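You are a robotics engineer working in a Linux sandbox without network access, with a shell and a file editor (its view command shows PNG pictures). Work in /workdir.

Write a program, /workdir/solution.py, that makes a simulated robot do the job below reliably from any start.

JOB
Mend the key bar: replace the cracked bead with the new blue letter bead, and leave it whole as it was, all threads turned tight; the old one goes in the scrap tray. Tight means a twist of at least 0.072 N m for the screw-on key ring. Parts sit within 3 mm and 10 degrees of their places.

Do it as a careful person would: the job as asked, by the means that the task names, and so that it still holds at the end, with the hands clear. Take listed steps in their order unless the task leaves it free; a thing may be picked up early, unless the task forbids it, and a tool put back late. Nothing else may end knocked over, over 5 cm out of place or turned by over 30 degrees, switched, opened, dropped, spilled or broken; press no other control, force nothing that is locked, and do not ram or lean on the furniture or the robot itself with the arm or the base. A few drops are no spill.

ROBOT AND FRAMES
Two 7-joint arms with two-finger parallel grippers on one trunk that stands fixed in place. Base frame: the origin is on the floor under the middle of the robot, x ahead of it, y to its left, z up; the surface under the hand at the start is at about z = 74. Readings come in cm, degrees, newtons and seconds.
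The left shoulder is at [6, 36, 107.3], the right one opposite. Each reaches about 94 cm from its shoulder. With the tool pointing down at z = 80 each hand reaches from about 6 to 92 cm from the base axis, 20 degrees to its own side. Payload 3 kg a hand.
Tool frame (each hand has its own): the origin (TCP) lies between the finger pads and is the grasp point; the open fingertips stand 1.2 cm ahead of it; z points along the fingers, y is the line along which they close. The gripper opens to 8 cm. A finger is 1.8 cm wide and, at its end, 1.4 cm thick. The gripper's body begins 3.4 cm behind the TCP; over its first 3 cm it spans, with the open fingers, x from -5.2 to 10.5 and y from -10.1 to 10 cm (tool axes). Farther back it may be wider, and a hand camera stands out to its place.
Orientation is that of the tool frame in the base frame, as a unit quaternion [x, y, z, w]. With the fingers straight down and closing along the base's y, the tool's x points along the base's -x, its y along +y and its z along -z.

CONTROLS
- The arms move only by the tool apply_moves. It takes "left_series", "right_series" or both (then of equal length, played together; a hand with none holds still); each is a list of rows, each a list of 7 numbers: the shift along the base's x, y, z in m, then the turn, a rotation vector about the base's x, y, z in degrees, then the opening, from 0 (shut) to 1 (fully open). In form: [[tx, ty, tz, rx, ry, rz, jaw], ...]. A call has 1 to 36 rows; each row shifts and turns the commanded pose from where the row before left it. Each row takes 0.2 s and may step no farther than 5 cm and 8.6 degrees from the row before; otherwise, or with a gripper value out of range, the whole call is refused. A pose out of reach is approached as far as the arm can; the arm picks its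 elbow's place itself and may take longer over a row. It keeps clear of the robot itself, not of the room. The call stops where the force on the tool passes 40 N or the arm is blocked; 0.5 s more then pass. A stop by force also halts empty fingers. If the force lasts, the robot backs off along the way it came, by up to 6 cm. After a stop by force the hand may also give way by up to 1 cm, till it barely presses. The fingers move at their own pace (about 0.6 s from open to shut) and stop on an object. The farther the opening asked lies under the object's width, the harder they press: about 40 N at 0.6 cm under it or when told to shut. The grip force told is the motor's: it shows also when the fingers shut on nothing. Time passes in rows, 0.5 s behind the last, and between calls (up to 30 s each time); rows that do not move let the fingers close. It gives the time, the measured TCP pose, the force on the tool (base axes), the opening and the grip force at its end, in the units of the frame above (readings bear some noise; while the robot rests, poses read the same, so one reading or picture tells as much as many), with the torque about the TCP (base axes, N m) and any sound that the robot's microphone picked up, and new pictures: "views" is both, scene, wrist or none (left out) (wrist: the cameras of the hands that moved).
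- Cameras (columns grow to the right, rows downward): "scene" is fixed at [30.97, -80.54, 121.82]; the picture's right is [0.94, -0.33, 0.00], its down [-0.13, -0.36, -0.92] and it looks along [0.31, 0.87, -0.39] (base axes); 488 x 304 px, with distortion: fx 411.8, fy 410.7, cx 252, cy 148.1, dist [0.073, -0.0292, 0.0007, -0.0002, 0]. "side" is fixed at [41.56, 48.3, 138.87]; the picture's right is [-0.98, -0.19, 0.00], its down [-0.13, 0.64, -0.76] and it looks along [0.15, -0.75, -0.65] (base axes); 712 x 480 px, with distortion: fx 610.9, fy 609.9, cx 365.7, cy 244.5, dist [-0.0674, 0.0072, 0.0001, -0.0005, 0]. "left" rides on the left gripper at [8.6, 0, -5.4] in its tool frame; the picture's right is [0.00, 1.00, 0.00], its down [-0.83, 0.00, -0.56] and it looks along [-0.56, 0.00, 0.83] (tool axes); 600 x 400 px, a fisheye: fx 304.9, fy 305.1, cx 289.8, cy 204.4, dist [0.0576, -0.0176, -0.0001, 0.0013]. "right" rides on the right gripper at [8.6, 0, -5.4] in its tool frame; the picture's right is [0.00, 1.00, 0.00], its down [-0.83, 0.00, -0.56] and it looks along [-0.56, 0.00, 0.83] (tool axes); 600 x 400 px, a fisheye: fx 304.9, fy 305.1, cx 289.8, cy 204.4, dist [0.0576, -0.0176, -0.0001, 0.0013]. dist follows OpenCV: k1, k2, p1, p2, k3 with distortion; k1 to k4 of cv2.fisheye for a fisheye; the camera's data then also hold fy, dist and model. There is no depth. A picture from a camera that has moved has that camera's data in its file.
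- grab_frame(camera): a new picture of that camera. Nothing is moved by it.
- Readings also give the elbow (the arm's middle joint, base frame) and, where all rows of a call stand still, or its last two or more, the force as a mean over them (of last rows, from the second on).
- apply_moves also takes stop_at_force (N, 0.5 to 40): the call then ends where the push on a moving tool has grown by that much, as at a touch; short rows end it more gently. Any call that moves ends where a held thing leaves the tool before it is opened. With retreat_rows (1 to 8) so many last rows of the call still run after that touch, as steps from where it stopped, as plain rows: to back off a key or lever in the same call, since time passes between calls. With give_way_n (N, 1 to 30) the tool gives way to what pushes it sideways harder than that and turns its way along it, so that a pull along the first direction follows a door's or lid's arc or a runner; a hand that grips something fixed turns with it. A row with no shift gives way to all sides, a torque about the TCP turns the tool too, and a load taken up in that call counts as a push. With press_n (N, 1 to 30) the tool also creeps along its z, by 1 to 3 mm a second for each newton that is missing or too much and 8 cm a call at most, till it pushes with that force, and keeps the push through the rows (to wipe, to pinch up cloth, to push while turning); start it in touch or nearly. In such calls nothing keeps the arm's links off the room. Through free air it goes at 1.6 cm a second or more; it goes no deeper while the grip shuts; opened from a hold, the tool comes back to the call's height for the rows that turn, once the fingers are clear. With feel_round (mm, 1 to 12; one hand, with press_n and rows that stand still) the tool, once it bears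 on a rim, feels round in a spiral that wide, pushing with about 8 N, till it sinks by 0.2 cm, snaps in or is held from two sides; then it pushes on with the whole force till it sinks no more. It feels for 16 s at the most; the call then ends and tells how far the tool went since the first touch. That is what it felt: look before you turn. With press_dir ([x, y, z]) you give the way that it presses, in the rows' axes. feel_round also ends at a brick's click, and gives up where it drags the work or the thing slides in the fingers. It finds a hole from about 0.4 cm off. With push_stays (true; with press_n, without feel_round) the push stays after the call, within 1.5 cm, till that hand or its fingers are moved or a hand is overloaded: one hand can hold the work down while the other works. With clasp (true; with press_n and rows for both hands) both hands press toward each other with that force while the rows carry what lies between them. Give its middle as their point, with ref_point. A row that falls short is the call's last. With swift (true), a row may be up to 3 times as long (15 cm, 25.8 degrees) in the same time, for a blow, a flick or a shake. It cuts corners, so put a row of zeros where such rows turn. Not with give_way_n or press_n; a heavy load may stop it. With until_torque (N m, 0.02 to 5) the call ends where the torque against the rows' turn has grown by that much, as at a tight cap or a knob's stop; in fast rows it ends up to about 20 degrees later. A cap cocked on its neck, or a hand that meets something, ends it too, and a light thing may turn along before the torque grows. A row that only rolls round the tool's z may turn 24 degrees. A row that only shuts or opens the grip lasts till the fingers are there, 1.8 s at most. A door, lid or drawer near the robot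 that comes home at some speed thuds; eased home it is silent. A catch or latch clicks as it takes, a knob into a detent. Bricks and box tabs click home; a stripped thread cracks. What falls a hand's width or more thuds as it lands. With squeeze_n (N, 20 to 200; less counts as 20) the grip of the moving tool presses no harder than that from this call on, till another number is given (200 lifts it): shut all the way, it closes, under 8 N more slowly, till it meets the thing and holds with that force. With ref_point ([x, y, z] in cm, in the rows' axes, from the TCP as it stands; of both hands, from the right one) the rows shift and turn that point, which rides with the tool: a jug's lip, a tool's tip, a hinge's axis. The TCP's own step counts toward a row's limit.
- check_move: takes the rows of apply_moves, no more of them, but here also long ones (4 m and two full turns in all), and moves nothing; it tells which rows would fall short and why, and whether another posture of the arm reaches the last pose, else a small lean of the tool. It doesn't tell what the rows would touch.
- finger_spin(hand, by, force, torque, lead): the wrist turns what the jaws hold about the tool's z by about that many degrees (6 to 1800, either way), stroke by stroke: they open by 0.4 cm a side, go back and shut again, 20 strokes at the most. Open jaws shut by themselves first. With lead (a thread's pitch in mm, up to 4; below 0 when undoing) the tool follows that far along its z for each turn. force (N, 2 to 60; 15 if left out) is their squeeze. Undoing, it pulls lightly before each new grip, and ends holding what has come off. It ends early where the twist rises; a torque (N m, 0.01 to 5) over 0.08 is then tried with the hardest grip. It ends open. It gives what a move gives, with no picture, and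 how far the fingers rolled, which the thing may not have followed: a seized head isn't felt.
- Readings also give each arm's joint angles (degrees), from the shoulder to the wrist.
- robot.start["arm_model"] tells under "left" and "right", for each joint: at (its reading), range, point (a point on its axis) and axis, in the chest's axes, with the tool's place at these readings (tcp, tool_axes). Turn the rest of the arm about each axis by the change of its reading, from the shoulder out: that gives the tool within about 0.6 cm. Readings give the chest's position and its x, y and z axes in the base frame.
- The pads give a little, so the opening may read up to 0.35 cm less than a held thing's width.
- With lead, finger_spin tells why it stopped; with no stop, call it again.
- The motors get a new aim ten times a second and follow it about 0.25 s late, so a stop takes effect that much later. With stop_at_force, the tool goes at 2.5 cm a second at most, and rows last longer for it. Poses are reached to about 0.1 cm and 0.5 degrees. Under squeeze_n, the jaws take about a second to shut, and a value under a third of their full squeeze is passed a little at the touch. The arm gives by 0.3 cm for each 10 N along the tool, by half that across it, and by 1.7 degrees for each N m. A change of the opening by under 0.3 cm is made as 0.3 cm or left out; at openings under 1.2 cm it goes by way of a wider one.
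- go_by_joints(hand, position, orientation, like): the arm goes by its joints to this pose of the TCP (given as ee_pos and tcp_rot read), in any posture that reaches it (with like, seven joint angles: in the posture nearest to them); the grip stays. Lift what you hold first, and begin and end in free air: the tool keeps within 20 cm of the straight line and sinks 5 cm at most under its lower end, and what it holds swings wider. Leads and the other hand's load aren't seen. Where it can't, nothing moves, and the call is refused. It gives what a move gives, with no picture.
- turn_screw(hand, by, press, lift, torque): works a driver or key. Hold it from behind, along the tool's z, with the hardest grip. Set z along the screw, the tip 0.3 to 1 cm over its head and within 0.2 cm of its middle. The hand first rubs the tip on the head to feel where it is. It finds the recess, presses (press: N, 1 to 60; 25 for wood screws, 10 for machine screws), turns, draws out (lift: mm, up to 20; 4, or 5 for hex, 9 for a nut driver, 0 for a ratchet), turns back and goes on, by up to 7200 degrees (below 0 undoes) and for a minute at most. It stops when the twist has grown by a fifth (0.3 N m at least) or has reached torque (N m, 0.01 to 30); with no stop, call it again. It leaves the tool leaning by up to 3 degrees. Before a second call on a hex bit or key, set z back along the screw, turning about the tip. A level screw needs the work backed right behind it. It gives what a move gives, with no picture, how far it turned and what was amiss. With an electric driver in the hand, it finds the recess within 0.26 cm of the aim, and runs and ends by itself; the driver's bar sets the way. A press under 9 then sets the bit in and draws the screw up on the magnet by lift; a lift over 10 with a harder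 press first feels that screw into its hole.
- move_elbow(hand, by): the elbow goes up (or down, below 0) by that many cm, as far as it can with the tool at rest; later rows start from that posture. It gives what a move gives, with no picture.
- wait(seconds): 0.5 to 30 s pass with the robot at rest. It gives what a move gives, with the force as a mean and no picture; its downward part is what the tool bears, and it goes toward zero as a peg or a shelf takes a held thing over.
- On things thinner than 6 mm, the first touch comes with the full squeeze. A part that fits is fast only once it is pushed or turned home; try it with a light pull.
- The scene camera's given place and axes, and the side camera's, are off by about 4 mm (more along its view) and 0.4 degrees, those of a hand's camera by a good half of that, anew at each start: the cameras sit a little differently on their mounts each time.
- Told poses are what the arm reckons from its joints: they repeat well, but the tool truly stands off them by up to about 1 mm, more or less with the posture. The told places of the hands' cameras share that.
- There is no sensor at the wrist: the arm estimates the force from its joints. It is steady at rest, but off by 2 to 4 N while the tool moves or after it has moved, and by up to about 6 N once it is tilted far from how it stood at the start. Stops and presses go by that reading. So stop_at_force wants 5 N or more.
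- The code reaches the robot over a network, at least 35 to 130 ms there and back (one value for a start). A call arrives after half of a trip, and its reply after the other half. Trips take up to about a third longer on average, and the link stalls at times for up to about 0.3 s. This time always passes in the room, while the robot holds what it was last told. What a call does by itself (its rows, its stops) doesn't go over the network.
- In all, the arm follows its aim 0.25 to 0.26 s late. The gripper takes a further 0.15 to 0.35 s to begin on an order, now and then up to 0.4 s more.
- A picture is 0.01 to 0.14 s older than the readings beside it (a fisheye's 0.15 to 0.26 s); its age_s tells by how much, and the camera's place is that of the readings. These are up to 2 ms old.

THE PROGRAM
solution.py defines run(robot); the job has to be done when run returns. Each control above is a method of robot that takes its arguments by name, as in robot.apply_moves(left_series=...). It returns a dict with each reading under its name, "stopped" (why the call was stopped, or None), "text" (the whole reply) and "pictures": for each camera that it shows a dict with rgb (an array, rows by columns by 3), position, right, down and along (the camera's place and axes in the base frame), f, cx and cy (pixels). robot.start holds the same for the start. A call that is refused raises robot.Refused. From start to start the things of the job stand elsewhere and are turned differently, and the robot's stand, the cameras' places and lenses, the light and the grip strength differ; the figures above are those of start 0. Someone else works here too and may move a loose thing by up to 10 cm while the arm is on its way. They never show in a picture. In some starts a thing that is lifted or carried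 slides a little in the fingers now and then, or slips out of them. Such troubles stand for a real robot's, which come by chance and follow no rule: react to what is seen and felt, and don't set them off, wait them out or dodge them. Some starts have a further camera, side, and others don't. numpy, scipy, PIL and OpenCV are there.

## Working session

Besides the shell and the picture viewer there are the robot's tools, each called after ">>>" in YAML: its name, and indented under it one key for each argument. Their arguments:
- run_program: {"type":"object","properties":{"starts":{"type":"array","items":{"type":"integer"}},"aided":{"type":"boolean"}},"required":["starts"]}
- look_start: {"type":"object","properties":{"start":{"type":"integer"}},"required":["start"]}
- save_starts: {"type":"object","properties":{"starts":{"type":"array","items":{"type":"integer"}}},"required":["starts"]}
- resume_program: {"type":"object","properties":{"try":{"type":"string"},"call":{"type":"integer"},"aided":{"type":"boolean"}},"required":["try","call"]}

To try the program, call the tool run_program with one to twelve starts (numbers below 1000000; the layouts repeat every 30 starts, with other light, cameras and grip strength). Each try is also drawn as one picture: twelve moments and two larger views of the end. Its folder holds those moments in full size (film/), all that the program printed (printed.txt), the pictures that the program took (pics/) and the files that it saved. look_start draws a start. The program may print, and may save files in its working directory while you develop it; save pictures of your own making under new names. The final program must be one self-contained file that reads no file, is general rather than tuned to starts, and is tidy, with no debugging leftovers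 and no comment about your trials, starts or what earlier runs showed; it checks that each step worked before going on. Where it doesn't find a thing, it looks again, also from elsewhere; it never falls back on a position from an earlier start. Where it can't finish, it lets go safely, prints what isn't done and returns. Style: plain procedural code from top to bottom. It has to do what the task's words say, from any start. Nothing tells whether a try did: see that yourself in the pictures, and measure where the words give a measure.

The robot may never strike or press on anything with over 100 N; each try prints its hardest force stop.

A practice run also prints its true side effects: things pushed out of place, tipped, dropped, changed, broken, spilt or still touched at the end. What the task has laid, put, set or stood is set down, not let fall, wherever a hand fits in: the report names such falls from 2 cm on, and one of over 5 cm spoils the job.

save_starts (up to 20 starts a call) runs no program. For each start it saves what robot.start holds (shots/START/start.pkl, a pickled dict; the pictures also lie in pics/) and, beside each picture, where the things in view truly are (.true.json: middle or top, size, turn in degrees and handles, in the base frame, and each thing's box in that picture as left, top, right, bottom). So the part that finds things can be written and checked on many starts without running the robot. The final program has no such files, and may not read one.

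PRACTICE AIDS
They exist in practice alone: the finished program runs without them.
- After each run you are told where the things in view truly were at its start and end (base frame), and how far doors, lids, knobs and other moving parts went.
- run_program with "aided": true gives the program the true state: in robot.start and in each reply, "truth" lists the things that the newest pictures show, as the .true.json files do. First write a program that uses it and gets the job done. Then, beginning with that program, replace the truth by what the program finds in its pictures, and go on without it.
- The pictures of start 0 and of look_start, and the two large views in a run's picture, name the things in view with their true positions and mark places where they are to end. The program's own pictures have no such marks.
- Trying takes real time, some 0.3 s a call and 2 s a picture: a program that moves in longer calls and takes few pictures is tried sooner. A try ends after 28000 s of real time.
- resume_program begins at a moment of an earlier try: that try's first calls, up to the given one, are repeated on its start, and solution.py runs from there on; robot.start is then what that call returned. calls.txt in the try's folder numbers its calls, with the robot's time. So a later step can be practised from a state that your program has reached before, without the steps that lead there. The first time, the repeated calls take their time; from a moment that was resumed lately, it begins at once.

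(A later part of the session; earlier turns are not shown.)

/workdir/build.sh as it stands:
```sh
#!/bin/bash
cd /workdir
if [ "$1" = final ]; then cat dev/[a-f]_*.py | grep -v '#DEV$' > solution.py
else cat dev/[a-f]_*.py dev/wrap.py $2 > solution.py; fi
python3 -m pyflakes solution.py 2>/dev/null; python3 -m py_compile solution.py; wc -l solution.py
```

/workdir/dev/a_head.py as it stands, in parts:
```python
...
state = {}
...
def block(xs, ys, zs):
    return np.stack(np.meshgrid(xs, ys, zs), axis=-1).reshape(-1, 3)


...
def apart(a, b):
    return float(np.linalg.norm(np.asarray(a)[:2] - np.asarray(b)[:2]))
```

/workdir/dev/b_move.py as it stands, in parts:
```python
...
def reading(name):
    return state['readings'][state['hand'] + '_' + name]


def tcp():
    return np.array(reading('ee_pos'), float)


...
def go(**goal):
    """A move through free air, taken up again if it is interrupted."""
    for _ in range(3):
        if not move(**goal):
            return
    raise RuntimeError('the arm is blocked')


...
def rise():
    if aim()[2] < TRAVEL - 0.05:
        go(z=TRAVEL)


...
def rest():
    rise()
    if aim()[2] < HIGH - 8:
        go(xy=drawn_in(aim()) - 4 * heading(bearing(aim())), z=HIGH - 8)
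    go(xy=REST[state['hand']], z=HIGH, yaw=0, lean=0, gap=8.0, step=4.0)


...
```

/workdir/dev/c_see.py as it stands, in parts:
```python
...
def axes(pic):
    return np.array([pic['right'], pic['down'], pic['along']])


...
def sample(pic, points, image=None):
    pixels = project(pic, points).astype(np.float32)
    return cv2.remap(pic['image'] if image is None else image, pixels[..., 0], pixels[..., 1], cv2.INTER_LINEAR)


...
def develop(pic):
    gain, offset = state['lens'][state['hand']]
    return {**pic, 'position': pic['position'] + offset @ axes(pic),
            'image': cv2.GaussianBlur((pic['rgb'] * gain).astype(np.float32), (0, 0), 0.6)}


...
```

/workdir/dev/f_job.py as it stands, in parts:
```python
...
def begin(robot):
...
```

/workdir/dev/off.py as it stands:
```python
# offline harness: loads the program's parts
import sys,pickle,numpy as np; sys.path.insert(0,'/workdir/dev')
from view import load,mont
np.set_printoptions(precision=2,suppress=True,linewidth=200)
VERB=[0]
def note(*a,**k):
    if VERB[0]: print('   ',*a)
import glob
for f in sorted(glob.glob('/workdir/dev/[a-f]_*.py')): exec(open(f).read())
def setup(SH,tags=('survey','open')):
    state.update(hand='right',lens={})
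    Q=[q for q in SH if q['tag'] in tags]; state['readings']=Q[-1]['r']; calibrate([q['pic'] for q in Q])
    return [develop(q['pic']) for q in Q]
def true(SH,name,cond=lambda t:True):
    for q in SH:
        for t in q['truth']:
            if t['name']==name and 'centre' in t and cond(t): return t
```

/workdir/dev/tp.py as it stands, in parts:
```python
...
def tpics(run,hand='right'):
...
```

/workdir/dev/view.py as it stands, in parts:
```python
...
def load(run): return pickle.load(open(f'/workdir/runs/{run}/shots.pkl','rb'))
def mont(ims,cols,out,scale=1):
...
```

```bash
cd /workdir
N=24 python3 dig.py 015
```

```text
015_start3  off2249 spin12@118 spin13@108 END fl-92 le-92 le-92 le-92 le-88 le-90 st-90 sc-87 730s
     [284s#213] choice 70 11.4 [ 87.24  -7.75  75.71 192.18  23.  ] 3.0 [0.3  0.   1.22] 3.8
     [308s#225] gripped new 0.0 22.4  HELD [-3.41 -4.13 -1.68] yaw-14.0 tilt0
     [321s#236] choice 376 0.9 [ 83.67 -12.39  75.59  75.56 -10.  ] 3.0 [-0.3   0.    0.95] 0.0
     [343s#251] choice 78 0.2 [ 66.12   5.19  75.59  45.56 -10.  ] 3.0 0.0
015_start4  off2251 spin12@117 spin13@107 END fl-91 le-91 le-91 le-91 le89 le-93 st-52t180 sc92 729s
     [252s#205] choice 34 16.2 [ 74.86  16.14  76.01 210.    28.  ] 2.3 5.8
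     [396s#333] STOP the held thing left the tool; the comma ['heard: thud'] [78.14, -1.3, 92.73] [0.4, -1.4, 1.9]
     [396s#336] LOST star  HELD [-10.34  -1.63 -18.74] yaw-74.0 tilt180 BAR z75.2 yaw-87.0 tilt0
     [409s#349] fit star [68.27 -3.24 73.66 -3.56] 1.5  ERR [ 0.17 -0.04 -0.34 34.44] tilt180
     [451s#376] fit star [67.44  5.42 73.82 -2.76] 0.8  ERR [  0.14  -0.08  -0.18 -35.76] tilt180
     [458s#383] fit star [67.47  5.52 73.89 -5.16] 1.7  ERR [ 0.17  0.02 -0.11 33.84] tilt180
     [477s#405] SLID aim star 0 0 [-0.17 -0.11 -1.33] yaw-52.0 tilt180 BA
     [489s#417] fit star [78.47 -1.58 84.87 94.05] 1.2  ERR [  0.17   0.02  -0.23 -34.95] tilt180
015_start6  off2249 END be-90 fl-59 le-56 le-56 le-53 le-92 le-96 st-82 789s
     [248s#179] choice 154 13.0 [ 83.88  -1.4   76.   220.    20.  ] 2.3 4.9
     [298s#211] choice 84 2.6 [ 90.17 -15.79  75.74 178.53  29.  ] 3.0 [0.   0.   1.18] 0.0
     [326s#226] choice 54 0.0 [ 68.43   6.48  75.74 178.53  29.  ] 3.0 0.0
     [329s#227] STOP the held thing left the tool; the comm ['heard: thud'] [69.08, 5.8, 92.74] [-0.9, 2.0, 0.6]
     [330s#229] LOST new  HELD [ -3.03  -2.55 -18.75] yaw-129.0 tilt90
     [330s#230] setting new 17.01 [-1.6, -0.2, 1.0]  HELD [ -3.03  -2.55 -18.75] yaw-129.0 tilt90
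     [337s#237] choice 4 1.3 [ 65.66   3.49  75.67 138.63 -18.  ] 3.0 [-0.15  0.    1.07] 0.0
     [361s#252] choice 53 0.0 [ 68.53   6.88  75.82 138.63  44.  ] 3.0 0.0
     [530s#409] STOP the held thing left the tool; the comma  [65.38, -7.15, 87.07] [0.2, -1.2, -1.0]
     [531s#411] LOST ring  HELD [  0.21  -0.02 -18.74] yaw18.0 tilt0
     [557s#431] STOP the held thing left the tool; the comm ['heard: thud'] [76.12, -6.58, 92.62] [-1.2, -0.2, 1.2]
     [558s#434] LOST ring  HELD [ -3.77  -0.11 -18.74] yaw134.0 tilt0 BAR z75.2 yaw-90.0 tilt0
     [564s#441] choice 292 34.4 [ 73.46  -5.92  75.92 146.24  41.  ] 3.1 [0.3  0.   1.65] 14.5
     [579s#454] choice 108 36.3 [  73.43   -5.91   75.92 -212.84   41.  ] 3.1 [0.3  0.   1.65] 15.3
     [605s#467] choice 108 36.7 [  73.43   -5.87   75.92 -213.54   41.  ] 3.1 [0.3  0.   1.65] 15.5
     [628s#476] gripped ring 0.32 21.7  HELD [ 1.16 -0.79 -2.35] yaw147.0 tilt1
     [638s#484] choice 144 19.8 [  73.32   -6.22   75.92 -200.07   41.  ] 3.1 [0.3  0.   1.65] 7.0
     [658s#491] STOP the force on the tool passed its limit a  [73.16, -6.31, 76.13] [1.0, 0.6, 1.8]
     [659s#493] gripped ring 0.32 22.5  HELD [ 1.55 -0.58 -2.16] yaw161.0 tilt1
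     [669s#501] choice 144 6.3 [ 74.    -6.85  75.84  -6.36 -18.  ] 3.7 [-0.3   0.    1.12] 2.0
     [689s#515] choice 144 10.3 [ 74.05  -6.85  75.84  -6.48 -18.  ] 3.7 [-0.3   0.    1.12] 4.0
     [708s#527] choice 144 4.9 [ 74.01  -6.87  75.84  -6.02 -18.  ] 3.1 [-0.3   0.    1.12] 1.0
     [728s#539] choice 144 4.9 [ 73.99  -6.86  75.84  -6.15 -18.  ] 3.1 [-0.3   0.    1.12] 1.0
     [747s#551] choice 144 6.9 [ 74.02  -6.86  75.84  -6.71 -18.  ] 3.1 [-0.3   0.    1.12] 2.0
015_start7  off2252 spin12@124 spin13@107 END be-91 fl-91 le-91 le-91 le-91 le89 le-92 st-90 sc-90 699s
     [306s#225] STOP the force on the tool passed its limit   [58.05, -17.6, 75.53] [-0.4, 1.6, 0.8]
     [307s#226] STOP the held thing left the tool; the comma  [58.06, -17.57, 75.4] [-0.9, 1.9, 0.1]
015_start11  off2249 spin12@120 spin13@101 END be-92 fl-91 le-91 le-91 le-91 le179 le-92 st-78 sc-89 746s
     [239s#183] choice 648 0.8 [ 71.29  13.33  75.95   0.   -10.  ] 2.3 0.0
     [272s#209] choice 34 7.2 [ 86.8   -0.94  75.75 211.74  35.  ] 3.0 [-0.3   0.    1.07] 2.0
     [300s#224] choice 51 0.0 [ 58.65 -13.32  75.75 211.74  35.  ] 3.0 0.0
     [444s#354] gripped star 2.38 20.5  HELD [ 0.23  0.02 -1.38] yaw-92.0 tilt0
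015_start12  off2069 END  168s
     [132s#107] setting ring 11.73 [0.8, 0.3, 1.8]  HELD [-0.03 -0.03 -2.15] yaw173.0 tilt1 BAR z74.0 yaw-89.0 tilt1
     [139s#113] setting ring 11.72 [1.3, 0.8, 1.3]  HELD [-0.05  0.06 -2.14] yaw173.0 tilt1 BAR z74.0 yaw-89.0 tilt1
     [146s#119] setting ring 11.7 [1.6, 0.0, 1.2]  HELD [-0.08  0.07 -2.22] yaw172.0 tilt1 BAR z74.0 yaw-90.0 tilt1
     [153s#125] setting ring 11.71 [2.5, 0.4, 2.1]  HELD [-0.08  0.   -2.23] yaw171.0 tilt2 BAR z74.0 yaw-90.0 tilt2
     [160s#131] setting ring 11.69 [3.2, -0.5, -0.2]  HELD [-0.1   0.03 -2.21] yaw171.0 tilt2 BAR z74.0 yaw-91.0 tilt2
     [167s#137] setting ring 11.69 [1.6, -0.8, 1.9]  HELD [-0.09  0.07 -2.21] yaw170.0 tilt2 BAR z74.0 yaw-91.0 tilt2
015_start13  off2249 spin12@122 spin13@102 END be-92 fl-92 le-92 le-92 le-92 le89 le-90 st-77 sc-93 654s
     [236s#181] choice 215 1.6 [ 71.19  18.52  76.    30.   -18.  ] 2.3 0.0
     [241s#183] STOP the held thing left the tool; the comm ['heard: thud'] [71.19, 18.48, 87.59] [0.6, -1.7, -0.1]
     [241s#184] setting cracked 11.59 [0.6, -1.7, -0.1]  HELD [ -1.99  -0.28 -13.19] yaw173.0 tilt90
     [241s#185] LOST cracked  HELD [ -1.99  -0.28 -13.19] yaw173.0 tilt90
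015_start14  off2248 spin12@120 spin13@105 END be-91 fl-91 le-91 le-91 le-92 le-88t180 le-88 st-102 sc-89 984s
     [245s#183] choice 236 1.6 [ 70.94  18.51  76.    30.   -18.  ] 2.3 0.0
     [259s#188] STOP the force on the tool passed its limit   [70.95, 18.56, 75.8] [-0.8, 1.1, 2.5]
     [280s#210] choice 76 8.7 [ 83.18   3.41  75.75 223.    35.  ] 3.0 [-0.3   0.    1.07] 3.0
     [305s#223] choice 51 0.0 [ 61.23  -7.67  75.75 223.    35.  ] 3.0 0.0
     [330s#236] choice 4 1.3 [ 61.18  -7.75  75.67  43.62 -18.  ] 3.0 [-0.15  0.    1.07] 0.0
     [346s#245] choice 73 0.6 [ 57.61  -7.59  75.82 -16.38  44.  ] 3.0 0.0
     [367s#257] choice 2 1.1 [ 57.3   -7.87  75.67  73.83 -18.  ] 3.0 [-0.15  0.    1.07] 0.0
     [383s#266] choice 73 0.6 [ 60.88  -7.57  75.82 193.83  44.  ] 3.0 0.0
     [406s#278] choice 4 1.4 [ 61.03  -7.58  75.67  15.76 -18.  ] 3.0 [-0.15  0.    1.07] 0.0
     [427s#293] choice 66 0.4 [ 61.67  -8.03  75.82 -74.24  44.  ] 3.0 0.0
     [449s#305] choice 4 1.1 [ 61.79  -7.9   75.67 106.09 -18.  ] 3.0 [-0.15  0.    1.07] 0.0
     [465s#314] choice 71 0.4 [ 60.89  -7.59  75.82 196.09  44.  ] 3.0 0.0
     [488s#326] choice 4 1.4 [ 60.67  -7.62  75.67  16.4  -18.  ] 3.0 [-0.15  0.    1.07] 0.0
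     [508s#341] choice 65 0.4 [ 61.68  -8.02  75.82 -73.6   44.  ] 3.0 0.0
     [530s#353] choice 4 1.1 [ 61.79  -8.    75.67 106.8  -18.  ] 3.0 [-0.15  0.    1.07] 0.0
     [546s#362] choice 70 0.4 [ 60.89  -7.6   75.82 196.8   44.  ] 3.0 0.0
     [569s#374] choice 4 1.1 [ 61.66  -7.91  75.67 106.34 -18.  ] 3.0 [-0.15  0.    1.07] 0.0
     [587s#383] choice 71 0.4 [ 60.89  -7.59  75.82 196.34  44.  ] 3.0 0.0
     [637s#422] SLID aim new 0 0  [ 0.09 -0.1  -1.35] yaw-87.0 tilt179 BA
015_start16  off2250 END be-86 fl-86 le-86 le-86 le-86 363s
     [138s#114] STOP the held thing left the tool; the comma  [68.08, 6.44, 92.65] [-1.0, 1.3, -1.9]
     [139s#116] LOST ring  HELD [ -1.54  -4.11 -19.51] yaw-165.0 tilt99
     [139s#117] setting ring 17.09 [-0.4, 0.6, -2.1]  HELD [ -1.54  -4.11 -19.51] yaw-165.0 tilt99
     [262s#211] choice 4 6.0 [ 74.23  -4.23  75.67 150.55 -18.  ] 2.4 [-0.15  0.    1.07] 2.0
     [262s#212] choice 888 1.7 [ 74.25  -4.15  75.59 160.55 -10.  ] 3.0 [-0.3   0.    0.95] 0.0
     [286s#227] choice 72 0.2 [ 56.85  -1.5   75.59 130.55 -10.  ] 3.0 0.0
     [306s#239] choice 4 1.7 [ 56.19  -0.72  75.67 -45.81 -18.  ] 3.0 [-0.15  0.    1.07] 0.0
     [327s#253] STOP the held thing left the tool; the comma ['heard: thud'] [56.15, -0.74, 92.7] [-1.4, 0.9, -1.3]
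     [328s#254] STOP  ['heard: thud'] [56.14, -0.75, 92.69] [-1.5, 0.9, -1.3]
     [328s#255] LOST new  HELD [ 12.36  -5.75 -11.79] yaw-86.0 tilt0
015_start18  off2251 spin12@110 spin13@101 END be-92 fl-93 le-93 le-93 le-93 le-94 le-95 st-92 sc-85 661s
     [180s#145] STOP the held thing left the tool; the comm  [61.24, 2.44, 82.73] [-1.1, 0.0, 2.1]
     [180s#146] setting star 7.37 [-1.1, 0.0, 2.1]  HELD [ 0.96  0.56 -8.73] yaw-85.0 tilt3
     [180s#147] LOST star  HELD [ 1.16  0.56 -8.73] yaw-84.0 tilt0
     [212s#168] STOP the force on the tool passed its limit  [59.1, -7.57, 75.44] [-0.2, 1.3, 1.1]
     [235s#188] choice 210 1.6 [ 71.19  18.55  76.    30.   -18.  ] 2.3 0.0
```

```bash
cd /workdir && for d in runs/011_* runs/012_* runs/015_*; do echo $d grip $(grep -m1 'gripped' $d/log.txt | awk '{print $6}') lost $(grep -c 'left the tool' $d/log.txt); done | column -c 160; echo; grep -n 'star' runs/015_start11/log.txt | cut -c1-190; grep -n 'entry\|turned\|lift test\|spin' runs/015_start11/log.txt | tail -18 | cut -c1-100
```

```text
18:163 #128 fit star [73.47 -6.59 85.07 94.41] 0.6  ERR [-0.13 -0.09 -0.03  0.41] tilt0
20:167 #132 gripped star 2.3 20.0 [73.64 -6.57 86.45]  HELD [ 0.06  0.07 -1.35] yaw-86.0 tilt0 BAR z75.2 yaw-87.0 tilt0
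22:182 #139 setting star 0.02 [-0.7, -0.4, 4.8]  HELD [ 0.    0.09 -1.38] yaw-86.0 tilt0
75:410 #327 fit star [62.6   0.36 73.99 21.23] 1.0  ERR [-0.1  -0.24 -0.01 -0.77] tilt0
77:422 #341 fit star [71.87  3.43 73.96 16.13] 0.6  ERR [-0.13 -0.07 -0.04  0.13] tilt0
79:444 #354 gripped star 2.38 20.5  HELD [ 0.23  0.02 -1.38] yaw-92.0 tilt0
81:459 #361 setting star 0.0 [0.4, 0.0, 2.8]  HELD [ 0.26  0.12 -1.36] yaw-92.0 tilt0
82:466 #368 fit star [62.48  0.54 73.96 16.51] 0.8  ERR [-0.12 -0.16 -0.04  0.51] tilt0
84:472 #375 fit star [62.46  0.56 74.04 16.07] 0.9  ERR [-0.14 -0.14  0.04  0.07] tilt0
85:480 #384 gripped star 2.3 19.8  HELD [ 0.05  0.16 -1.34] yaw-92.0 tilt0
87:490 #395 aim star 0 0 [73.6  -6.61 88.89]  HELD [ 0.1   0.11 -1.29] yaw-85.0 tilt0 BAR z75.2 yaw-87.0 tilt0
90:502 #407 fit star [73.42 -6.56 85.07 95.19] 0.9  ERR [-0.18 -0.06 -0.03  0.19] tilt0
118:746 #537 right [('bead b', -92.0, 0, 75.2), ('flower', -91.0, 0, 77.2), ('letter', -91.0, 0, 78.1), ('letter', -91.0, 0, 79.5), ('letter', -91.0, 0, 80.9), ('letter', 179.0, 0, 82.3), ('
119:746 #537 scene [('bead b', -92.0, 0, 75.2), ('flower', -91.0, 0, 77.2), ('letter', -91.0, 0, 78.1), ('letter', -91.0, 0, 79.5), ('letter', -91.0, 0, 80.9), ('letter', 179.0, 0, 82.3), ('
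69:395 #310 entry -0.56 [0.4, 1.2, 0.1]  HELD [ 0.    0.18 -1.49] yaw-87.0 tilt0 BAR z75.2 yaw-87.0 
88:493 #397 entry -0.58 [0.6, 0.3, 1.1]  HELD [ 0.04  0.1  -1.38] yaw-85.0 tilt0 BAR z75.2 yaw-87.0 
98:538 #443 entry -0.29 [0.5, -0.4, 5.5]  HELD [ 0.08 -0.02 -1.63] yaw-61.0 tilt0 BAR z75.2 yaw-88.0
99:544 #446 turned -0.3 [1.1, 0.8, 3.2]  HELD [-0.05  0.2  -1.72] yaw120.0 tilt0 BAR z75.2 yaw-92.0 
100:546 #451 lift test 0.55 0.54 1.43  HELD [-0.03  0.13 -1.67] yaw120.0 tilt0 BAR z75.7 yaw-92.0 ti
101:561 #458 spin [73.45 -6.44 87.73 -0.34  0.  ] None ['chest axes: [[1.0, 0.0, 0.0], [0.0, 1.0, 0.
102:575 #464 spin [73.42 -6.72 87.81 -0.23  0.23] None ['chest axes: [[1.0, 0.0, 0.0], [0.0, 1.0, 0.
103:589 #470 spin [73.46 -6.59 87.78  0.34  0.11] None ['chest axes: [[1.0, 0.0, 0.0], [0.0, 1.0, 0.
104:602 #476 spin [73.37 -6.65 87.67  0.11 -0.23] None ['chest axes: [[1.0, 0.0, 0.0], [0.0, 1.0, 0.
105:616 #482 spin [73.39 -6.74 87.69  0.11  0.23] None ['chest axes: [[1.0, 0.0, 0.0], [0.0, 1.0, 0.
106:630 #488 spin [73.39 -6.61 87.77  0.23  0.11] None ['chest axes: [[1.0, 0.0, 0.0], [0.0, 1.0, 0.
107:644 #494 spin [73.4  -6.68 87.72  0.23 -0.34] None ['chest axes: [[1.0, 0.0, 0.0], [0.0, 1.0, 0.
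108:657 #500 spin [73.41 -6.68 87.7   0.34 -0.23] None ['chest axes: [[1.0, 0.0, 0.0], [0.0, 1.0, 0.
109:671 #506 spin [73.41 -6.69 87.66  0.23 -0.11] None ['chest axes: [[1.0, 0.0, 0.0], [0.0, 1.0, 0.
110:684 #512 spin [73.35 -6.56 87.72  0.34 -0.23] None ['chest axes: [[1.0, 0.0, 0.0], [0.0, 1.0, 0.
111:698 #518 spin [73.54 -6.61 87.69  0.23 -0.11] None ['chest axes: [[1.0, 0.0, 0.0], [0.0, 1.0, 0.
112:719 #524 spin [ 73.41  -6.63  87.74 120.25   0.01] the twist at the wrist rose to the torque ask
113:732 #527 spin [ 73.44  -6.68  87.76 101.28  -0.1 ] the twist at the wrist rose to the torque askbash: column: command not found
```

```bash
cd /workdir && sed -n '/^280 /,/^430 /p' runs/015_start14/log.txt | cut -c1-200 | head -30; echo; tail -32 runs/015_start12/log.txt | head -20 | cut -c1-170
```

```text
280 #209 fit new [83.45  3.66 73.43 43.  ] 1.0  ERR [ 0.15  0.16 -0.57  0.  ] tilt0
280 #209 hole 0.15144312 {(133.00409313193154): np.float32(0.07218754), (223.00409313193154): np.float32(-0.004874587)}
280 #210 choice 76 8.7 [ 83.18   3.41  75.75 223.    35.  ] 3.0 [-0.3   0.    1.07] 3.0
302 #220 gripped new 1.35 28.8  HELD [ 0.18  0.08 -1.8 ] yaw-137.0 tilt0
305 #223 choice 51 0.0 [ 61.23  -7.67  75.75 223.    35.  ] 3.0 0.0
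318 #226 STOP stopped in row 12 (right hand): the force on the tool changed by as mu  [61.23, -7.63, 75.81] [-1.2, 1.0, 2.7]
319 #228 setting new 0.06 [-1.1, 0.5, 7.3]  HELD [ 0.25  0.12 -1.81] yaw-137.0 tilt0
330 #235 fit new [61.52 -7.43 73.45 43.62] 0.8  ERR [ 0.02  0.07 -0.55  0.62] tilt0
330 #235 hole 0.018069386 {(133.61831257272968): np.float32(0.03213501), (223.61831257272968): np.float32(0.10480696), (313.6183125727297): np.float32(0.042890012)}
330 #236 choice 4 1.3 [ 61.18  -7.75  75.67  43.62 -18.  ] 3.0 [-0.15  0.    1.07] 0.0
343 #242 gripped new 1.35 29.2  HELD [ 0.33  0.19 -1.68] yaw-137.0 tilt0
346 #245 choice 73 0.6 [ 57.61  -7.59  75.82 -16.38  44.  ] 3.0 0.0
359 #249 setting new -0.07 [-0.9, 0.4, 0.6]  HELD [-0.63  0.15 -1.75] yaw164.0 tilt62
367 #256 fit new [ 57.44  -7.41  73.53 -16.17] 0.6  ERR [ 0.04  0.09 -0.47 -0.17] tilt90
367 #256 hole -0.6905657 {(163.82908690221439): np.float32(-0.010387421), (253.82908690221439): np.float32(0.019046783)}
367 #257 choice 2 1.1 [ 57.3   -7.87  75.67  73.83 -18.  ] 3.0 [-0.15  0.    1.07] 0.0
380 #263 gripped new 1.35 29.0  HELD [ 0.14  0.38 -1.66] yaw71.0 tilt90
383 #266 choice 73 0.6 [ 60.88  -7.57  75.82 193.83  44.  ] 3.0 0.0
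397 #270 setting new -0.04 [-2.6, -0.6, 6.5]  HELD [ 0.64  0.09 -1.78] yaw-167.0 tilt90
406 #277 fit new [61.48 -7.45 73.57 15.76] 0.9  ERR [ 0.08  0.05 -0.43  2.76] tilt90
406 #277 hole -0.6040385 {(195.75632247279955): np.float32(0.032893717), (285.7563224727995): np.float32(-0.027991056)}
406 #278 choice 4 1.4 [ 61.03  -7.58  75.67  15.76 -18.  ] 3.0 [-0.15  0.    1.07] 0.0
424 #290 gripped new 1.35 29.0  HELD [ 0.35  0.08 -1.69] yaw-165.0 tilt90
427 #293 choice 66 0.4 [ 61.67  -8.03  75.82 -74.24  44.  ] 3.0 0.0
440 #297 setting new -0.12 [-0.8, 0.6, 1.1]  HELD [-0.21  0.6  -1.7 ] yaw104.0 tilt91
449 #304 fit new [61.66 -7.45 73.48 16.09] 0.9  ERR [ 0.06  0.05 -0.52  1.09] tilt90
449 #304 hole -1.0071015 {(196.087467148976): np.float32(-0.03136313), (286.087467148976): np.float32(-0.0040955544)}
449 #305 choice 4 1.1 [ 61.79  -7.9   75.67 106.09 -18.  ] 3.0 [-0.15  0.    1.07] 0.0
462 #311 gripped new 1.35 29.0  HELD [-0.12  0.42 -1.66] yaw-28.0 tilt90
465 #314 choice 71 0.4 [ 60.89  -7.59  75.82 196.09  44.  ] 3.0 0.0

90 #70 lift test 0.55 0.6 1.4  HELD [-0.04  0.04 -1.56] yaw-2.0 tilt0 BAR z75.8 yaw-86.0 tilt0
100 #80 lift test 0.55 0.55 1.4  HELD [-0.03  0.08 -1.66] yaw177.0 tilt0 BAR z75.7 yaw-86.0 tilt0
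111 #90 lift test 0.55 0.55 1.4  HELD [ 0.06  0.05 -1.6 ] yaw-3.0 tilt0 BAR z75.7 yaw-86.0 tilt0
122 #100 lift test -0.05 0.58 1.5  HELD [-0.14  0.08 -2.14] yaw174.0 tilt0 BAR z75.2 yaw-89.0 tilt0
122 #100 off after 2069.131703809752
124 #103 choice 8 0.0 [ 50.54 -17.06  75.62 180.     0.  ] 3.7 0.0
130 #105 STOP stopped in row 13 (right hand): the force on the tool changed by as mu  [50.61, -16.98, 87.36] [1.1, 0.2, 1.5]
132 #106 STOP stopped in row 6 (right hand): the force on the tool changed by as muc  [50.63, -16.97, 87.35] [0.8, 0.3, 1.8]
132 #107 setting ring 11.73 [0.8, 0.3, 1.8]  HELD [-0.03 -0.03 -2.15] yaw173.0 tilt1 BAR z74.0 yaw-89.0 tilt1
133 #109 choice 8 0.0 [ 50.54 -13.06  75.62 180.     0.  ] 3.7 0.0
138 #111 STOP stopped in row 13 (right hand): the force on the tool changed by as mu  [50.57, -13.05, 87.34] [1.5, 0.6, 1.4]
139 #112 STOP stopped in row 6 (right hand): the force on the tool changed by as muc  [50.55, -13.06, 87.34] [1.3, 0.8, 1.3]
139 #113 setting ring 11.72 [1.3, 0.8, 1.3]  HELD [-0.05  0.06 -2.14] yaw173.0 tilt1 BAR z74.0 yaw-89.0 tilt1
140 #115 choice 8 0.0 [ 51.04 -10.56  75.62 180.     0.  ] 3.7 0.0
144 #117 STOP stopped in row 13 (right hand): the force on the tool changed by as mu  [51.07, -10.54, 87.32] [1.7, -0.8, 1.2]
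146 #118 STOP stopped in row 6 (right hand): the force on the tool changed by as muc  [51.08, -10.57, 87.32] [1.6, 0.0, 1.2]
146 #119 setting ring 11.7 [1.6, 0.0, 1.2]  HELD [-0.08  0.07 -2.22] yaw172.0 tilt1 BAR z74.0 yaw-90.0 tilt1
147 #121 choice 8 0.0 [ 50.54 -17.06  75.62 180.     0.  ] 3.7 0.0
152 #123 STOP stopped in row 13 (right hand): the force on the tool changed by as mu  [50.57, -17.11, 87.33] [2.3, 0.3, 2.0]
153 #124 STOP stopped in row 6 (right hand): the force on the tool changed by as muc  [50.58, -17.1, 87.33] [2.5, 0.4, 2.1]
```

```bash
cd /workdir && for d in runs/011_* runs/012_* runs/015_*; do echo -n "${d#runs/}:$(grep -m1 'gripped' $d/log.txt | awk '{print $6}')/$(grep -c 'left the tool' $d/log.txt)  "; done; echo; sed -n '/^558 /,$p' runs/015_start6/log.txt | grep 'STOP\|choice\|fit' | cut -c1-190 | sed 's/stopped in row//; s/(right hand): the force on the tool//' | head -40; python3 mont.py 2>&1 | tail -2; cat mont.py; ls runs/015_start6/film | head -20
```

```text
011_start0:40.0/1  011_start5:28.1/0  012_start11:20.1/0  012_start14:29.6/0  012_start16:26.1/0  012_start17:34.1/0  012_start19:36.2/0  012_start3:29.1/0  012_start4:40.8/1  012_start6:22.0/0  012_start7:26.0/0  012_start9:38.8/0  015_start11:19.6/0  015_start12:27.8/0  015_start13:38.0/1  015_start14:28.7/0  015_start16:25.7/2  015_start18:20.5/1  015_start3:29.2/0  015_start4:40.8/1  015_start6:22.1/3  015_start7:26.0/1  
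564 #440 fit ring [ 74.54  -6.65  74.01 -45.76] 0.3  ERR [-0.06 -0.05  0.01  0.24] tilt0
564 #441 choice 292 34.4 [ 73.46  -5.92  75.92 146.24  41.  ] 3.1 [0.3  0.   1.65] 14.5
579 #453 fit ring [ 74.53  -6.62  74.03 -44.84] 0.6  ERR [-0.07 -0.02  0.03  1.16] tilt0
579 #454 choice 108 36.3 [  73.43   -5.91   75.92 -212.84   41.  ] 3.1 [0.3  0.   1.65] 15.3
594 #458 STOP  7 (left hand): the force on the tool changed by as much  [73.5, -5.88, 76.38] [-0.6, 1.4, 3.7]
596 #459 STOP  6 (left hand): the force on the tool changed by as much  [73.5, -5.88, 76.38] [-0.9, -0.1, 1.4]
605 #466 fit ring [ 74.52  -6.59  74.05 -45.54] 0.7  ERR [-0.08  0.01  0.05  0.46] tilt0
605 #467 choice 108 36.7 [  73.43   -5.87   75.92 -213.54   41.  ] 3.1 [0.3  0.   1.65] 15.5
624 #473 STOP  7 (left hand): the force on the tool changed by as much  [73.45, -5.82, 76.37] [0.4, 0.3, 1.9]
626 #474 STOP  6 (left hand): the force on the tool changed by as much  [73.44, -5.82, 76.36] [-0.8, 0.0, 1.3]
638 #483 fit ring [ 74.55  -6.67  73.95 -32.07] 0.8  ERR [-0.05 -0.07 -0.05  0.93] tilt0
638 #484 choice 144 19.8 [  73.32   -6.22   75.92 -200.07   41.  ] 3.1 [0.3  0.   1.65] 7.0
658 #491 STOP  1 (left hand): the force on the tool passed its limit a  [73.16, -6.31, 76.13] [1.0, 0.6, 1.8]
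669 #500 fit ring [ 74.62  -6.92  74.06 -18.36] 0.9  ERR [-0.08 -0.02  0.06  0.64] tilt0
669 #501 choice 144 6.3 [ 74.    -6.85  75.84  -6.36 -18.  ] 3.7 [-0.3   0.    1.12] 2.0
678 #504 STOP  28 (left hand): the force on the tool changed by as muc  [74.04, -6.96, 80.01] [1.0, -1.4, 1.8]
681 #506 STOP  3 (left hand): the force on the tool changed by as much  [74.11, -6.91, 79.9] [0.9, -1.2, 3.3]
689 #514 fit ring [ 74.68  -6.92  73.87 -18.48] 1.2  ERR [-0.02 -0.02 -0.13  0.52] tilt0
689 #515 choice 144 10.3 [ 74.05  -6.85  75.84  -6.48 -18.  ] 3.7 [-0.3   0.    1.12] 4.0
700 #518 STOP  28 (left hand): the force on the tool changed by as muc  [74.12, -6.94, 79.97] [-1.0, 0.2, 3.7]
708 #526 fit ring [ 74.64  -6.93  74.   -18.02] 1.0  ERR [-0.06 -0.03 -0.    0.98] tilt0
708 #527 choice 144 4.9 [ 74.01  -6.87  75.84  -6.02 -18.  ] 3.1 [-0.3   0.    1.12] 1.0
719 #530 STOP  28 (left hand): the force on the tool changed by as muc  [74.04, -6.89, 79.99] [-0.2, -0.9, -0.6]
721 #531 STOP  6 (left hand): the force on the tool changed by as much  [74.01, -6.94, 79.96] [-2.0, 0.3, 1.9]
728 #538 fit ring [ 74.61  -6.93  73.96 -18.15] 0.9  ERR [-0.09 -0.03 -0.04  0.85] tilt0
728 #539 choice 144 4.9 [ 73.99  -6.86  75.84  -6.15 -18.  ] 3.1 [-0.3   0.    1.12] 1.0
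739 #542 STOP  28 (left hand): the force on the tool changed by as muc  [74.11, -6.9, 79.96] [-0.3, 0.9, 1.3]
747 #550 fit ring [ 74.65  -6.93  74.03 -18.71] 0.9  ERR [-0.05 -0.03  0.03  0.29] tilt0
747 #551 choice 144 6.9 [ 74.02  -6.86  75.84  -6.71 -18.  ] 3.1 [-0.3   0.    1.12] 2.0
758 #554 STOP  28 (left hand): the force on the tool changed by as muc  [74.07, -6.9, 79.99] [0.3, -1.0, 2.1]
768 #562 fit ring [ 74.64  -6.95  73.96 -18.78] 0.7  ERR [-0.06 -0.05 -0.04  0.22] tilt0
768 #563 choice 144 6.9 [ 74.01  -6.88  75.84  -6.78 -18.  ] 3.1 [-0.3   0.    1.12] 2.0
778 #566 STOP  28 (left hand): the force on the tool changed by as muc  [74.09, -7.0, 80.01] [-0.4, -1.1, 3.5]
                     ~~~~~~~~^^^
IndexError: list index out of range
import sys
from PIL import Image, ImageDraw
# usage: mont.py out cols scale crop(x0,y0,x1,y1 or -) files...
out,cols,sc,crop=sys.argv[1],int(sys.argv[2]),float(sys.argv[3]),sys.argv[4]
ims=[]
for f in sys.argv[5:]:
    a=Image.open(f).convert('RGB')
    if crop!='-': a=a.crop(tuple(int(x) for x in crop.split(',')))
    a=a.resize((int(a.width*sc),int(a.height*sc)),Image.BICUBIC)
    ImageDraw.Draw(a).text((3,3),'/'.join(f.split('/')[-3::2])[:40],fill=(255,255,0))
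    ims.append(a)
w=max(a.width for a in ims);h=max(a.height for a in ims)
c=Image.new('RGB',(w*cols,h*((len(ims)+cols-1)//cols)))
for i,a in enumerate(ims): c.paste(a,((i%cols)*w,(i//cols)*h))
c.save(out)
00_0s.png
01_33s.png
02_68s.png
03_103s.png
04_145s.png
05_210s.png
06_266s.png
07_374s.png
08_514s.png
09_635s.png
10_741s.png
11_789s.png
```

```bash
cd /workdir && python3 mont.py v/a.png 2 1.0 - runs/015_start6/film/09_635s.png runs/015_start6/film/10_741s.png start0/pics/000_side.png runs/015_start16/film/11*.png; python3 -c "
from PIL import Image; print(Image.open('v/a.png').size)"
```

```text
(1424, 960)
```

View /workdir/v/a.png

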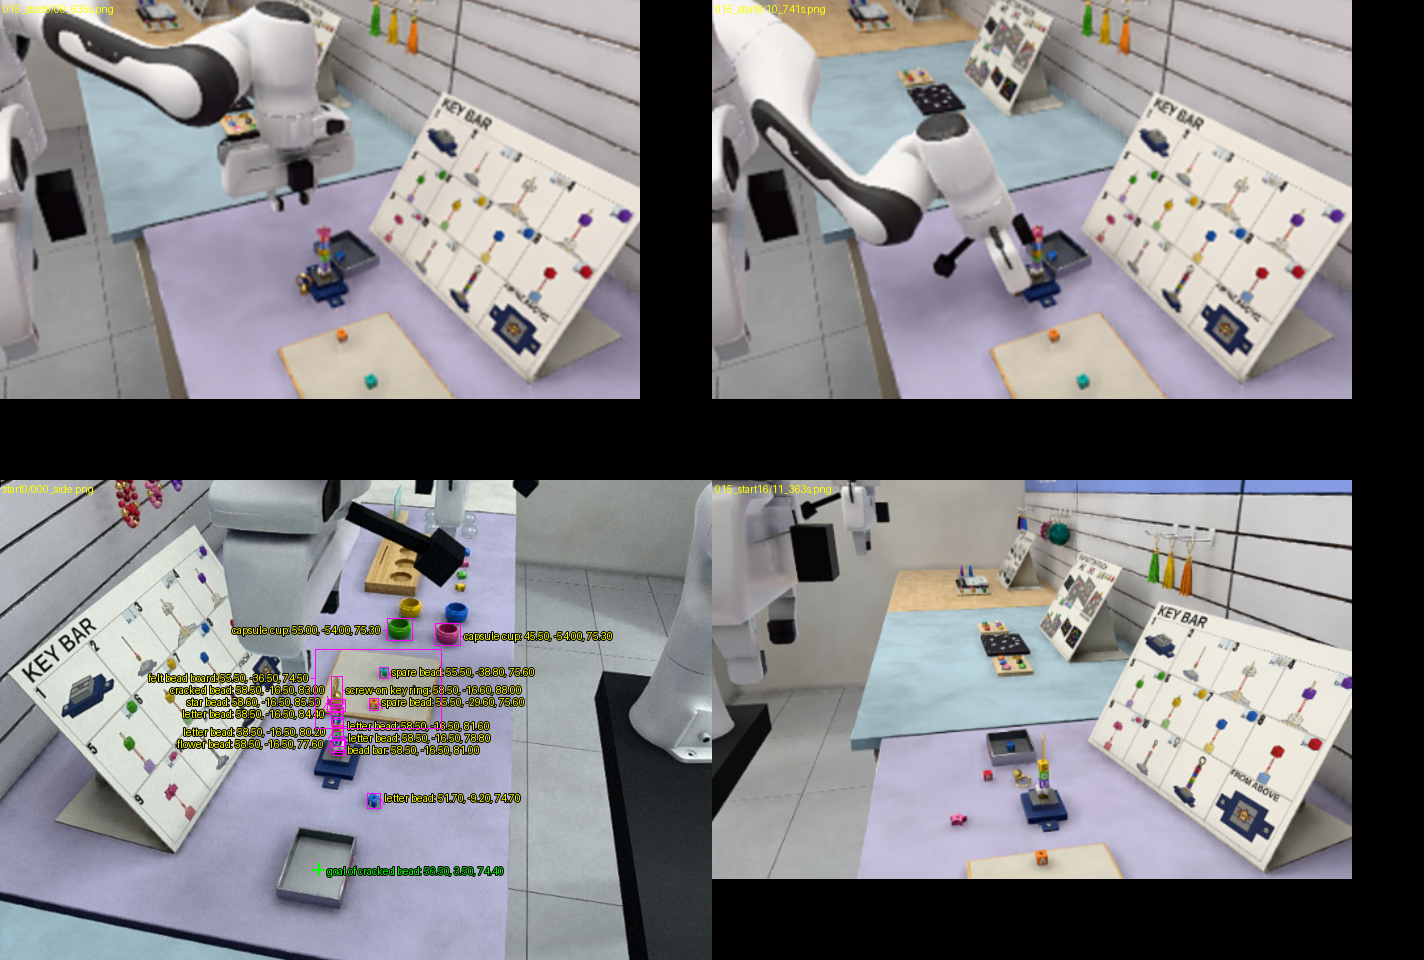

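```bash
cd /workdir && cat > dev/x_hand.py <<'E'
import pickle
def DEVRUN(robot):
    begin(robot); rest(); state['hand']='right'
    out=[]
    for yaw in (0,45,90,180):
        go(xy=(48,0),z=100,yaw=yaw,lean=0,gap=3.0)
        time.sleep(.5)
        for c in ('side','scene'):
            r=robot.grab_frame(camera=c); out.append(dict(cam=c,pic=r['pictures'][c],tcp=tcp(),rot=reading('tcp_rot'),yaw=yaw))
    pickle.dump(out,open('hand.pkl','wb'))
E
./build.sh dev dev/x_hand.py; python3 - <<'E'
exec(open('/workdir/dev/tp.py').read())
P=tpics('015_start13')
ims=[]
rod=np.array([73.5,-1.5])
ks=[k for k,p in P.items() if abs(p['position'][2]-95)<.4 and abs(apart(p['position'],rod)-8.6)<.5]
print(ks)
for k in ks[4:6]:
  for z in (75.0,):
    d=develop(P[k]); st=np.arange(-7,7,.02); X,Y=np.meshgrid(rod[0]-st,rod[1]-st,indexing='ij')
    im=np.clip(sample(d,np.dstack([X,Y,X*0+z]))**.7*170,0,255).astype(np.uint8).copy()
    for i in range(0,700,50): im[i,::6]=(255,255,0); im[::6,i]=(255,255,0)
    ims.append(im)
mont(ims,2,'v/a.png')
E
```

```text
1179 solution.py
[149, 151, 176, 178, 200, 202, 230, 232, 293, 295, 333, 335, 385, 387]
```

>>> run_program:
  starts: [0]
  aided: true

```text
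start 0: the program ran to its end; ended at 11 s after 15 calls; force stops 0; side effects: none; picture: runs/016_start0/film.png
truly, at the start (base frame, cm): bead bar middle [58.5, -16.5, 81.0], turned -90.0 degrees; flower bead middle [58.5, -16.5, 77.6], turned -90.0 degrees; letter bead middle [58.5, -16.5, 78.8], turned -90.0 degrees; letter bead middle [58.5, -16.5, 80.2], turned -90.0 degrees; letter bead middle [58.5, -16.5, 81.6], turned -90.0 degrees; letter bead middle [51.7, -9.2, 74.7], turned 65.0 degrees; letter bead middle [58.5, -16.5, 84.4], turned -90.0 degrees; star bead middle [58.6, -16.5, 85.5], turned -90.0 degrees; screw-on key ring middle [58.5, -16.6, 88.0], turned -90.0 degrees; cracked bead middle [58.5, -16.5, 83.0], turned -90.0 degrees; scrap tray top [56.5, 3.5, 74.4], turned -90.0 degrees; spare bead middle [55.5, -38.8, 75.6], turned -86.0 degrees; spare bead middle [55.5, -29.6, 75.6], turned -89.0 degrees; felt bead board middle [55.5, -36.5, 74.5], turned -90.0 degrees; capsule cup middle [45.5, -54.0, 75.3], turned -90.0 degrees; capsule cup middle [55.0, -54.0, 75.3], turned -90.0 degrees
truly, at the end (base frame, cm): bead bar middle [58.5, -16.5, 81.0], turned -90.0 degrees; flower bead middle [58.5, -16.5, 77.6], turned -90.0 degrees; letter bead middle [58.5, -16.5, 78.8], turned -90.0 degrees; letter bead middle [58.5, -16.5, 80.2], turned -90.0 degrees; letter bead middle [58.5, -16.5, 81.6], turned -90.0 degrees; letter bead middle [51.7, -9.2, 74.7], turned 65.0 degrees; letter bead middle [58.5, -16.5, 84.4], turned -90.0 degrees; star bead middle [58.6, -16.5, 85.5], turned -90.0 degrees; screw-on key ring middle [58.5, -16.6, 88.0], turned -90.0 degrees; cracked bead middle [58.5, -16.5, 83.0], turned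 -90.0 degrees; scrap tray top [56.5, 3.5, 74.4], turned -90.0 degrees; scrap tray middle [56.5, 3.5, 75.1], turned -90.0 degrees; spare bead middle [55.5, -29.6, 75.6], turned -89.0 degrees; leaflet middle [83.2, -17.0, 87.3], turned -95.0 degrees
```

View /workdir/v/a.png

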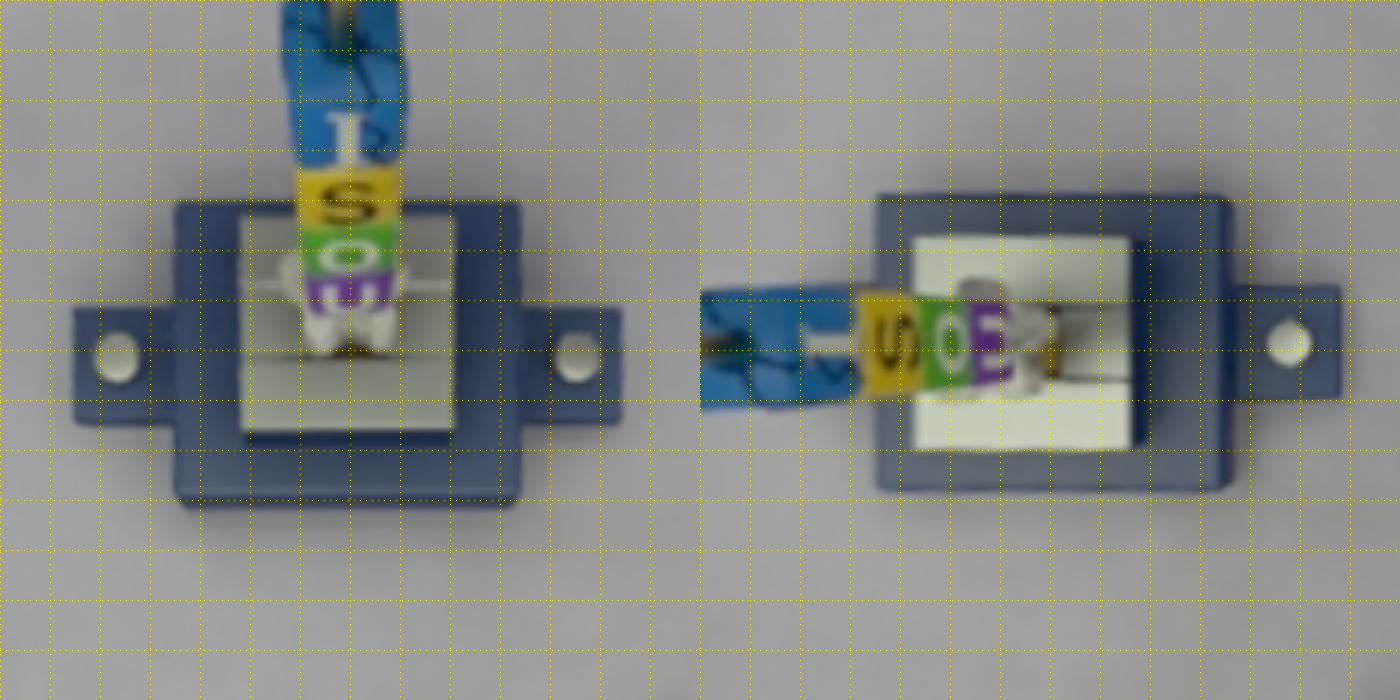

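```bash
cd /workdir && python3 - <<'E'
exec(open('/workdir/dev/tp.py').read())
H=pickle.load(open('runs/016_start0/hand.pkl','rb'))
def proj(p,pts):
    s=(np.asarray(pts,float)-p['position'])@axes(p).T
    K=np.array([[p['f'],0,p['cx']],[0,p['fy'],p['cy']],[0,0,1]])
    return cv2.projectPoints(s.reshape(-1,1,3),np.zeros(3),np.zeros(3),K,np.array(p['dist'],float))[0][:,0]
def box(im,q,lo,hi,col,o,s):
    C=block(*zip(lo,hi)).astype(float); W=proj(q['pic'],q['tcp']+Rotation.from_quat(q['rot']).apply(C))
    W=((W-o+.5)*s).astype(int)
    for i in range(8):
        for j in range(i):
            if (C[i]!=C[j]).sum()==1: cv2.line(im,tuple(W[i]),tuple(W[j]),col,1)
ims=[]
for q in H:
    if q['cam']!='side' or q['yaw']==45: continue
    c=proj(q['pic'],[q['tcp']+(0,0,9)])[0].astype(int); r=150; s=2; o=c-r
    im=np.pad(q['pic']['rgb'],((300,300),(300,300),(0,0)))[o[1]+300:o[1]+300+2*r,o[0]+300:o[0]+300+2*r]
    im=cv2.resize(((im/255)**.7*255).astype(np.uint8),None,fx=s,fy=s,interpolation=cv2.INTER_CUBIC)
    raw=im.copy()
    box(im,q,(-3.2,-10.1,-9.4),(3.2,10.1,-3.4),(255,255,0),o,s); box(im,q,(-5.2,-1.5,-9.4),(-3.2,1.5,-4.6),(255,0,0),o,s); box(im,q,(4.8,-3,-8.5),(10.5,3,-4.2),(0,255,0),o,s)
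    ims.append(im)
mont(ims,3,'v/a.png')
E
```

```text
(no output)
```

View /workdir/v/a.png

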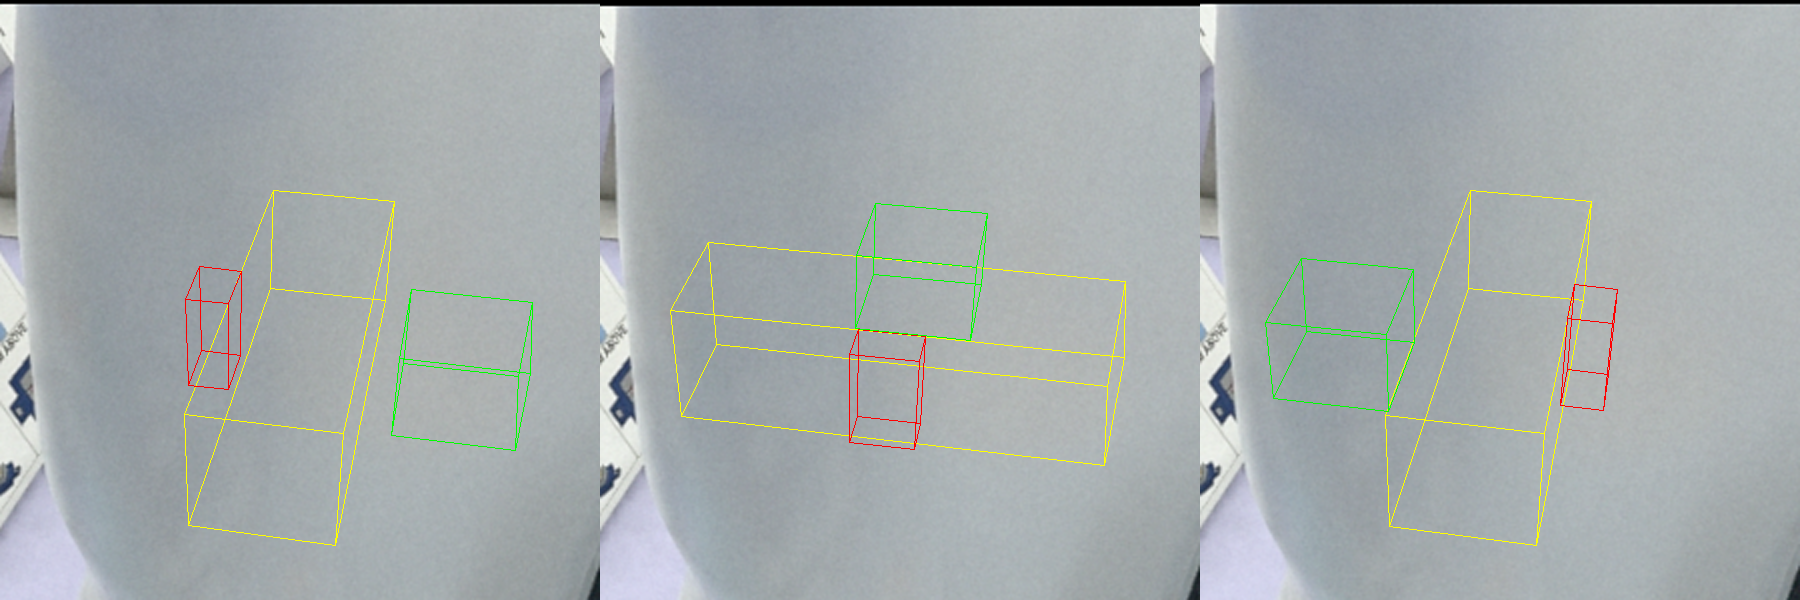

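```bash
cd /workdir && cat > dev/handv.py <<'E'
exec(open('/workdir/dev/tp.py').read())
H=pickle.load(open('runs/016_start0/hand.pkl','rb'))
def proj(p,pts):
    s=(np.asarray(pts,float)-p['position'])@axes(p).T
    K=np.array([[p['f'],0,p['cx']],[0,p['fy'],p['cy']],[0,0,1]])
    return cv2.projectPoints(s.reshape(-1,1,3),np.zeros(3),np.zeros(3),K,np.array(p['dist'],float))[0][:,0]
def box(im,q,lo,hi,col,o,s):
    C=block(*zip(lo,hi)).astype(float); W=proj(q['pic'],q['tcp']+Rotation.from_quat(q['rot']).apply(C))
    W=((W-o+.5)*s).astype(int)
    for i in range(8):
        for j in range(i):
            if (C[i]!=C[j]).sum()==1: cv2.line(im,tuple(W[i]),tuple(W[j]),col,1)
ims=[]
for q in H:
    if q['cam']!='scene' or q['yaw']==45: continue
    c=proj(q['pic'],[q['tcp']+(0,0,9)])[0].astype(int); r=70; s=4; o=c-r
    im=np.pad(q['pic']['rgb'],((300,300),(300,300),(0,0)))[o[1]+300:o[1]+300+2*r,o[0]+300:o[0]+300+2*r]
    im=cv2.resize(((im/255)**.7*255).astype(np.uint8),None,fx=s,fy=s,interpolation=cv2.INTER_CUBIC)
    box(im,q,(-3.2,-10.1,-9.4),(3.2,10.1,-3.4),(255,255,0),o,s); box(im,q,(-5.2,-1.5,-9.4),(-3.2,1.5,-4.6),(255,0,0),o,s); box(im,q,(4.8,-3,-8.5),(10.5,3,-4.2),(0,255,0),o,s)
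    ims.append(im)
mont(ims,3,'v/a.png')
E
python3 dev/handv.py
```

```text
(no output)
```

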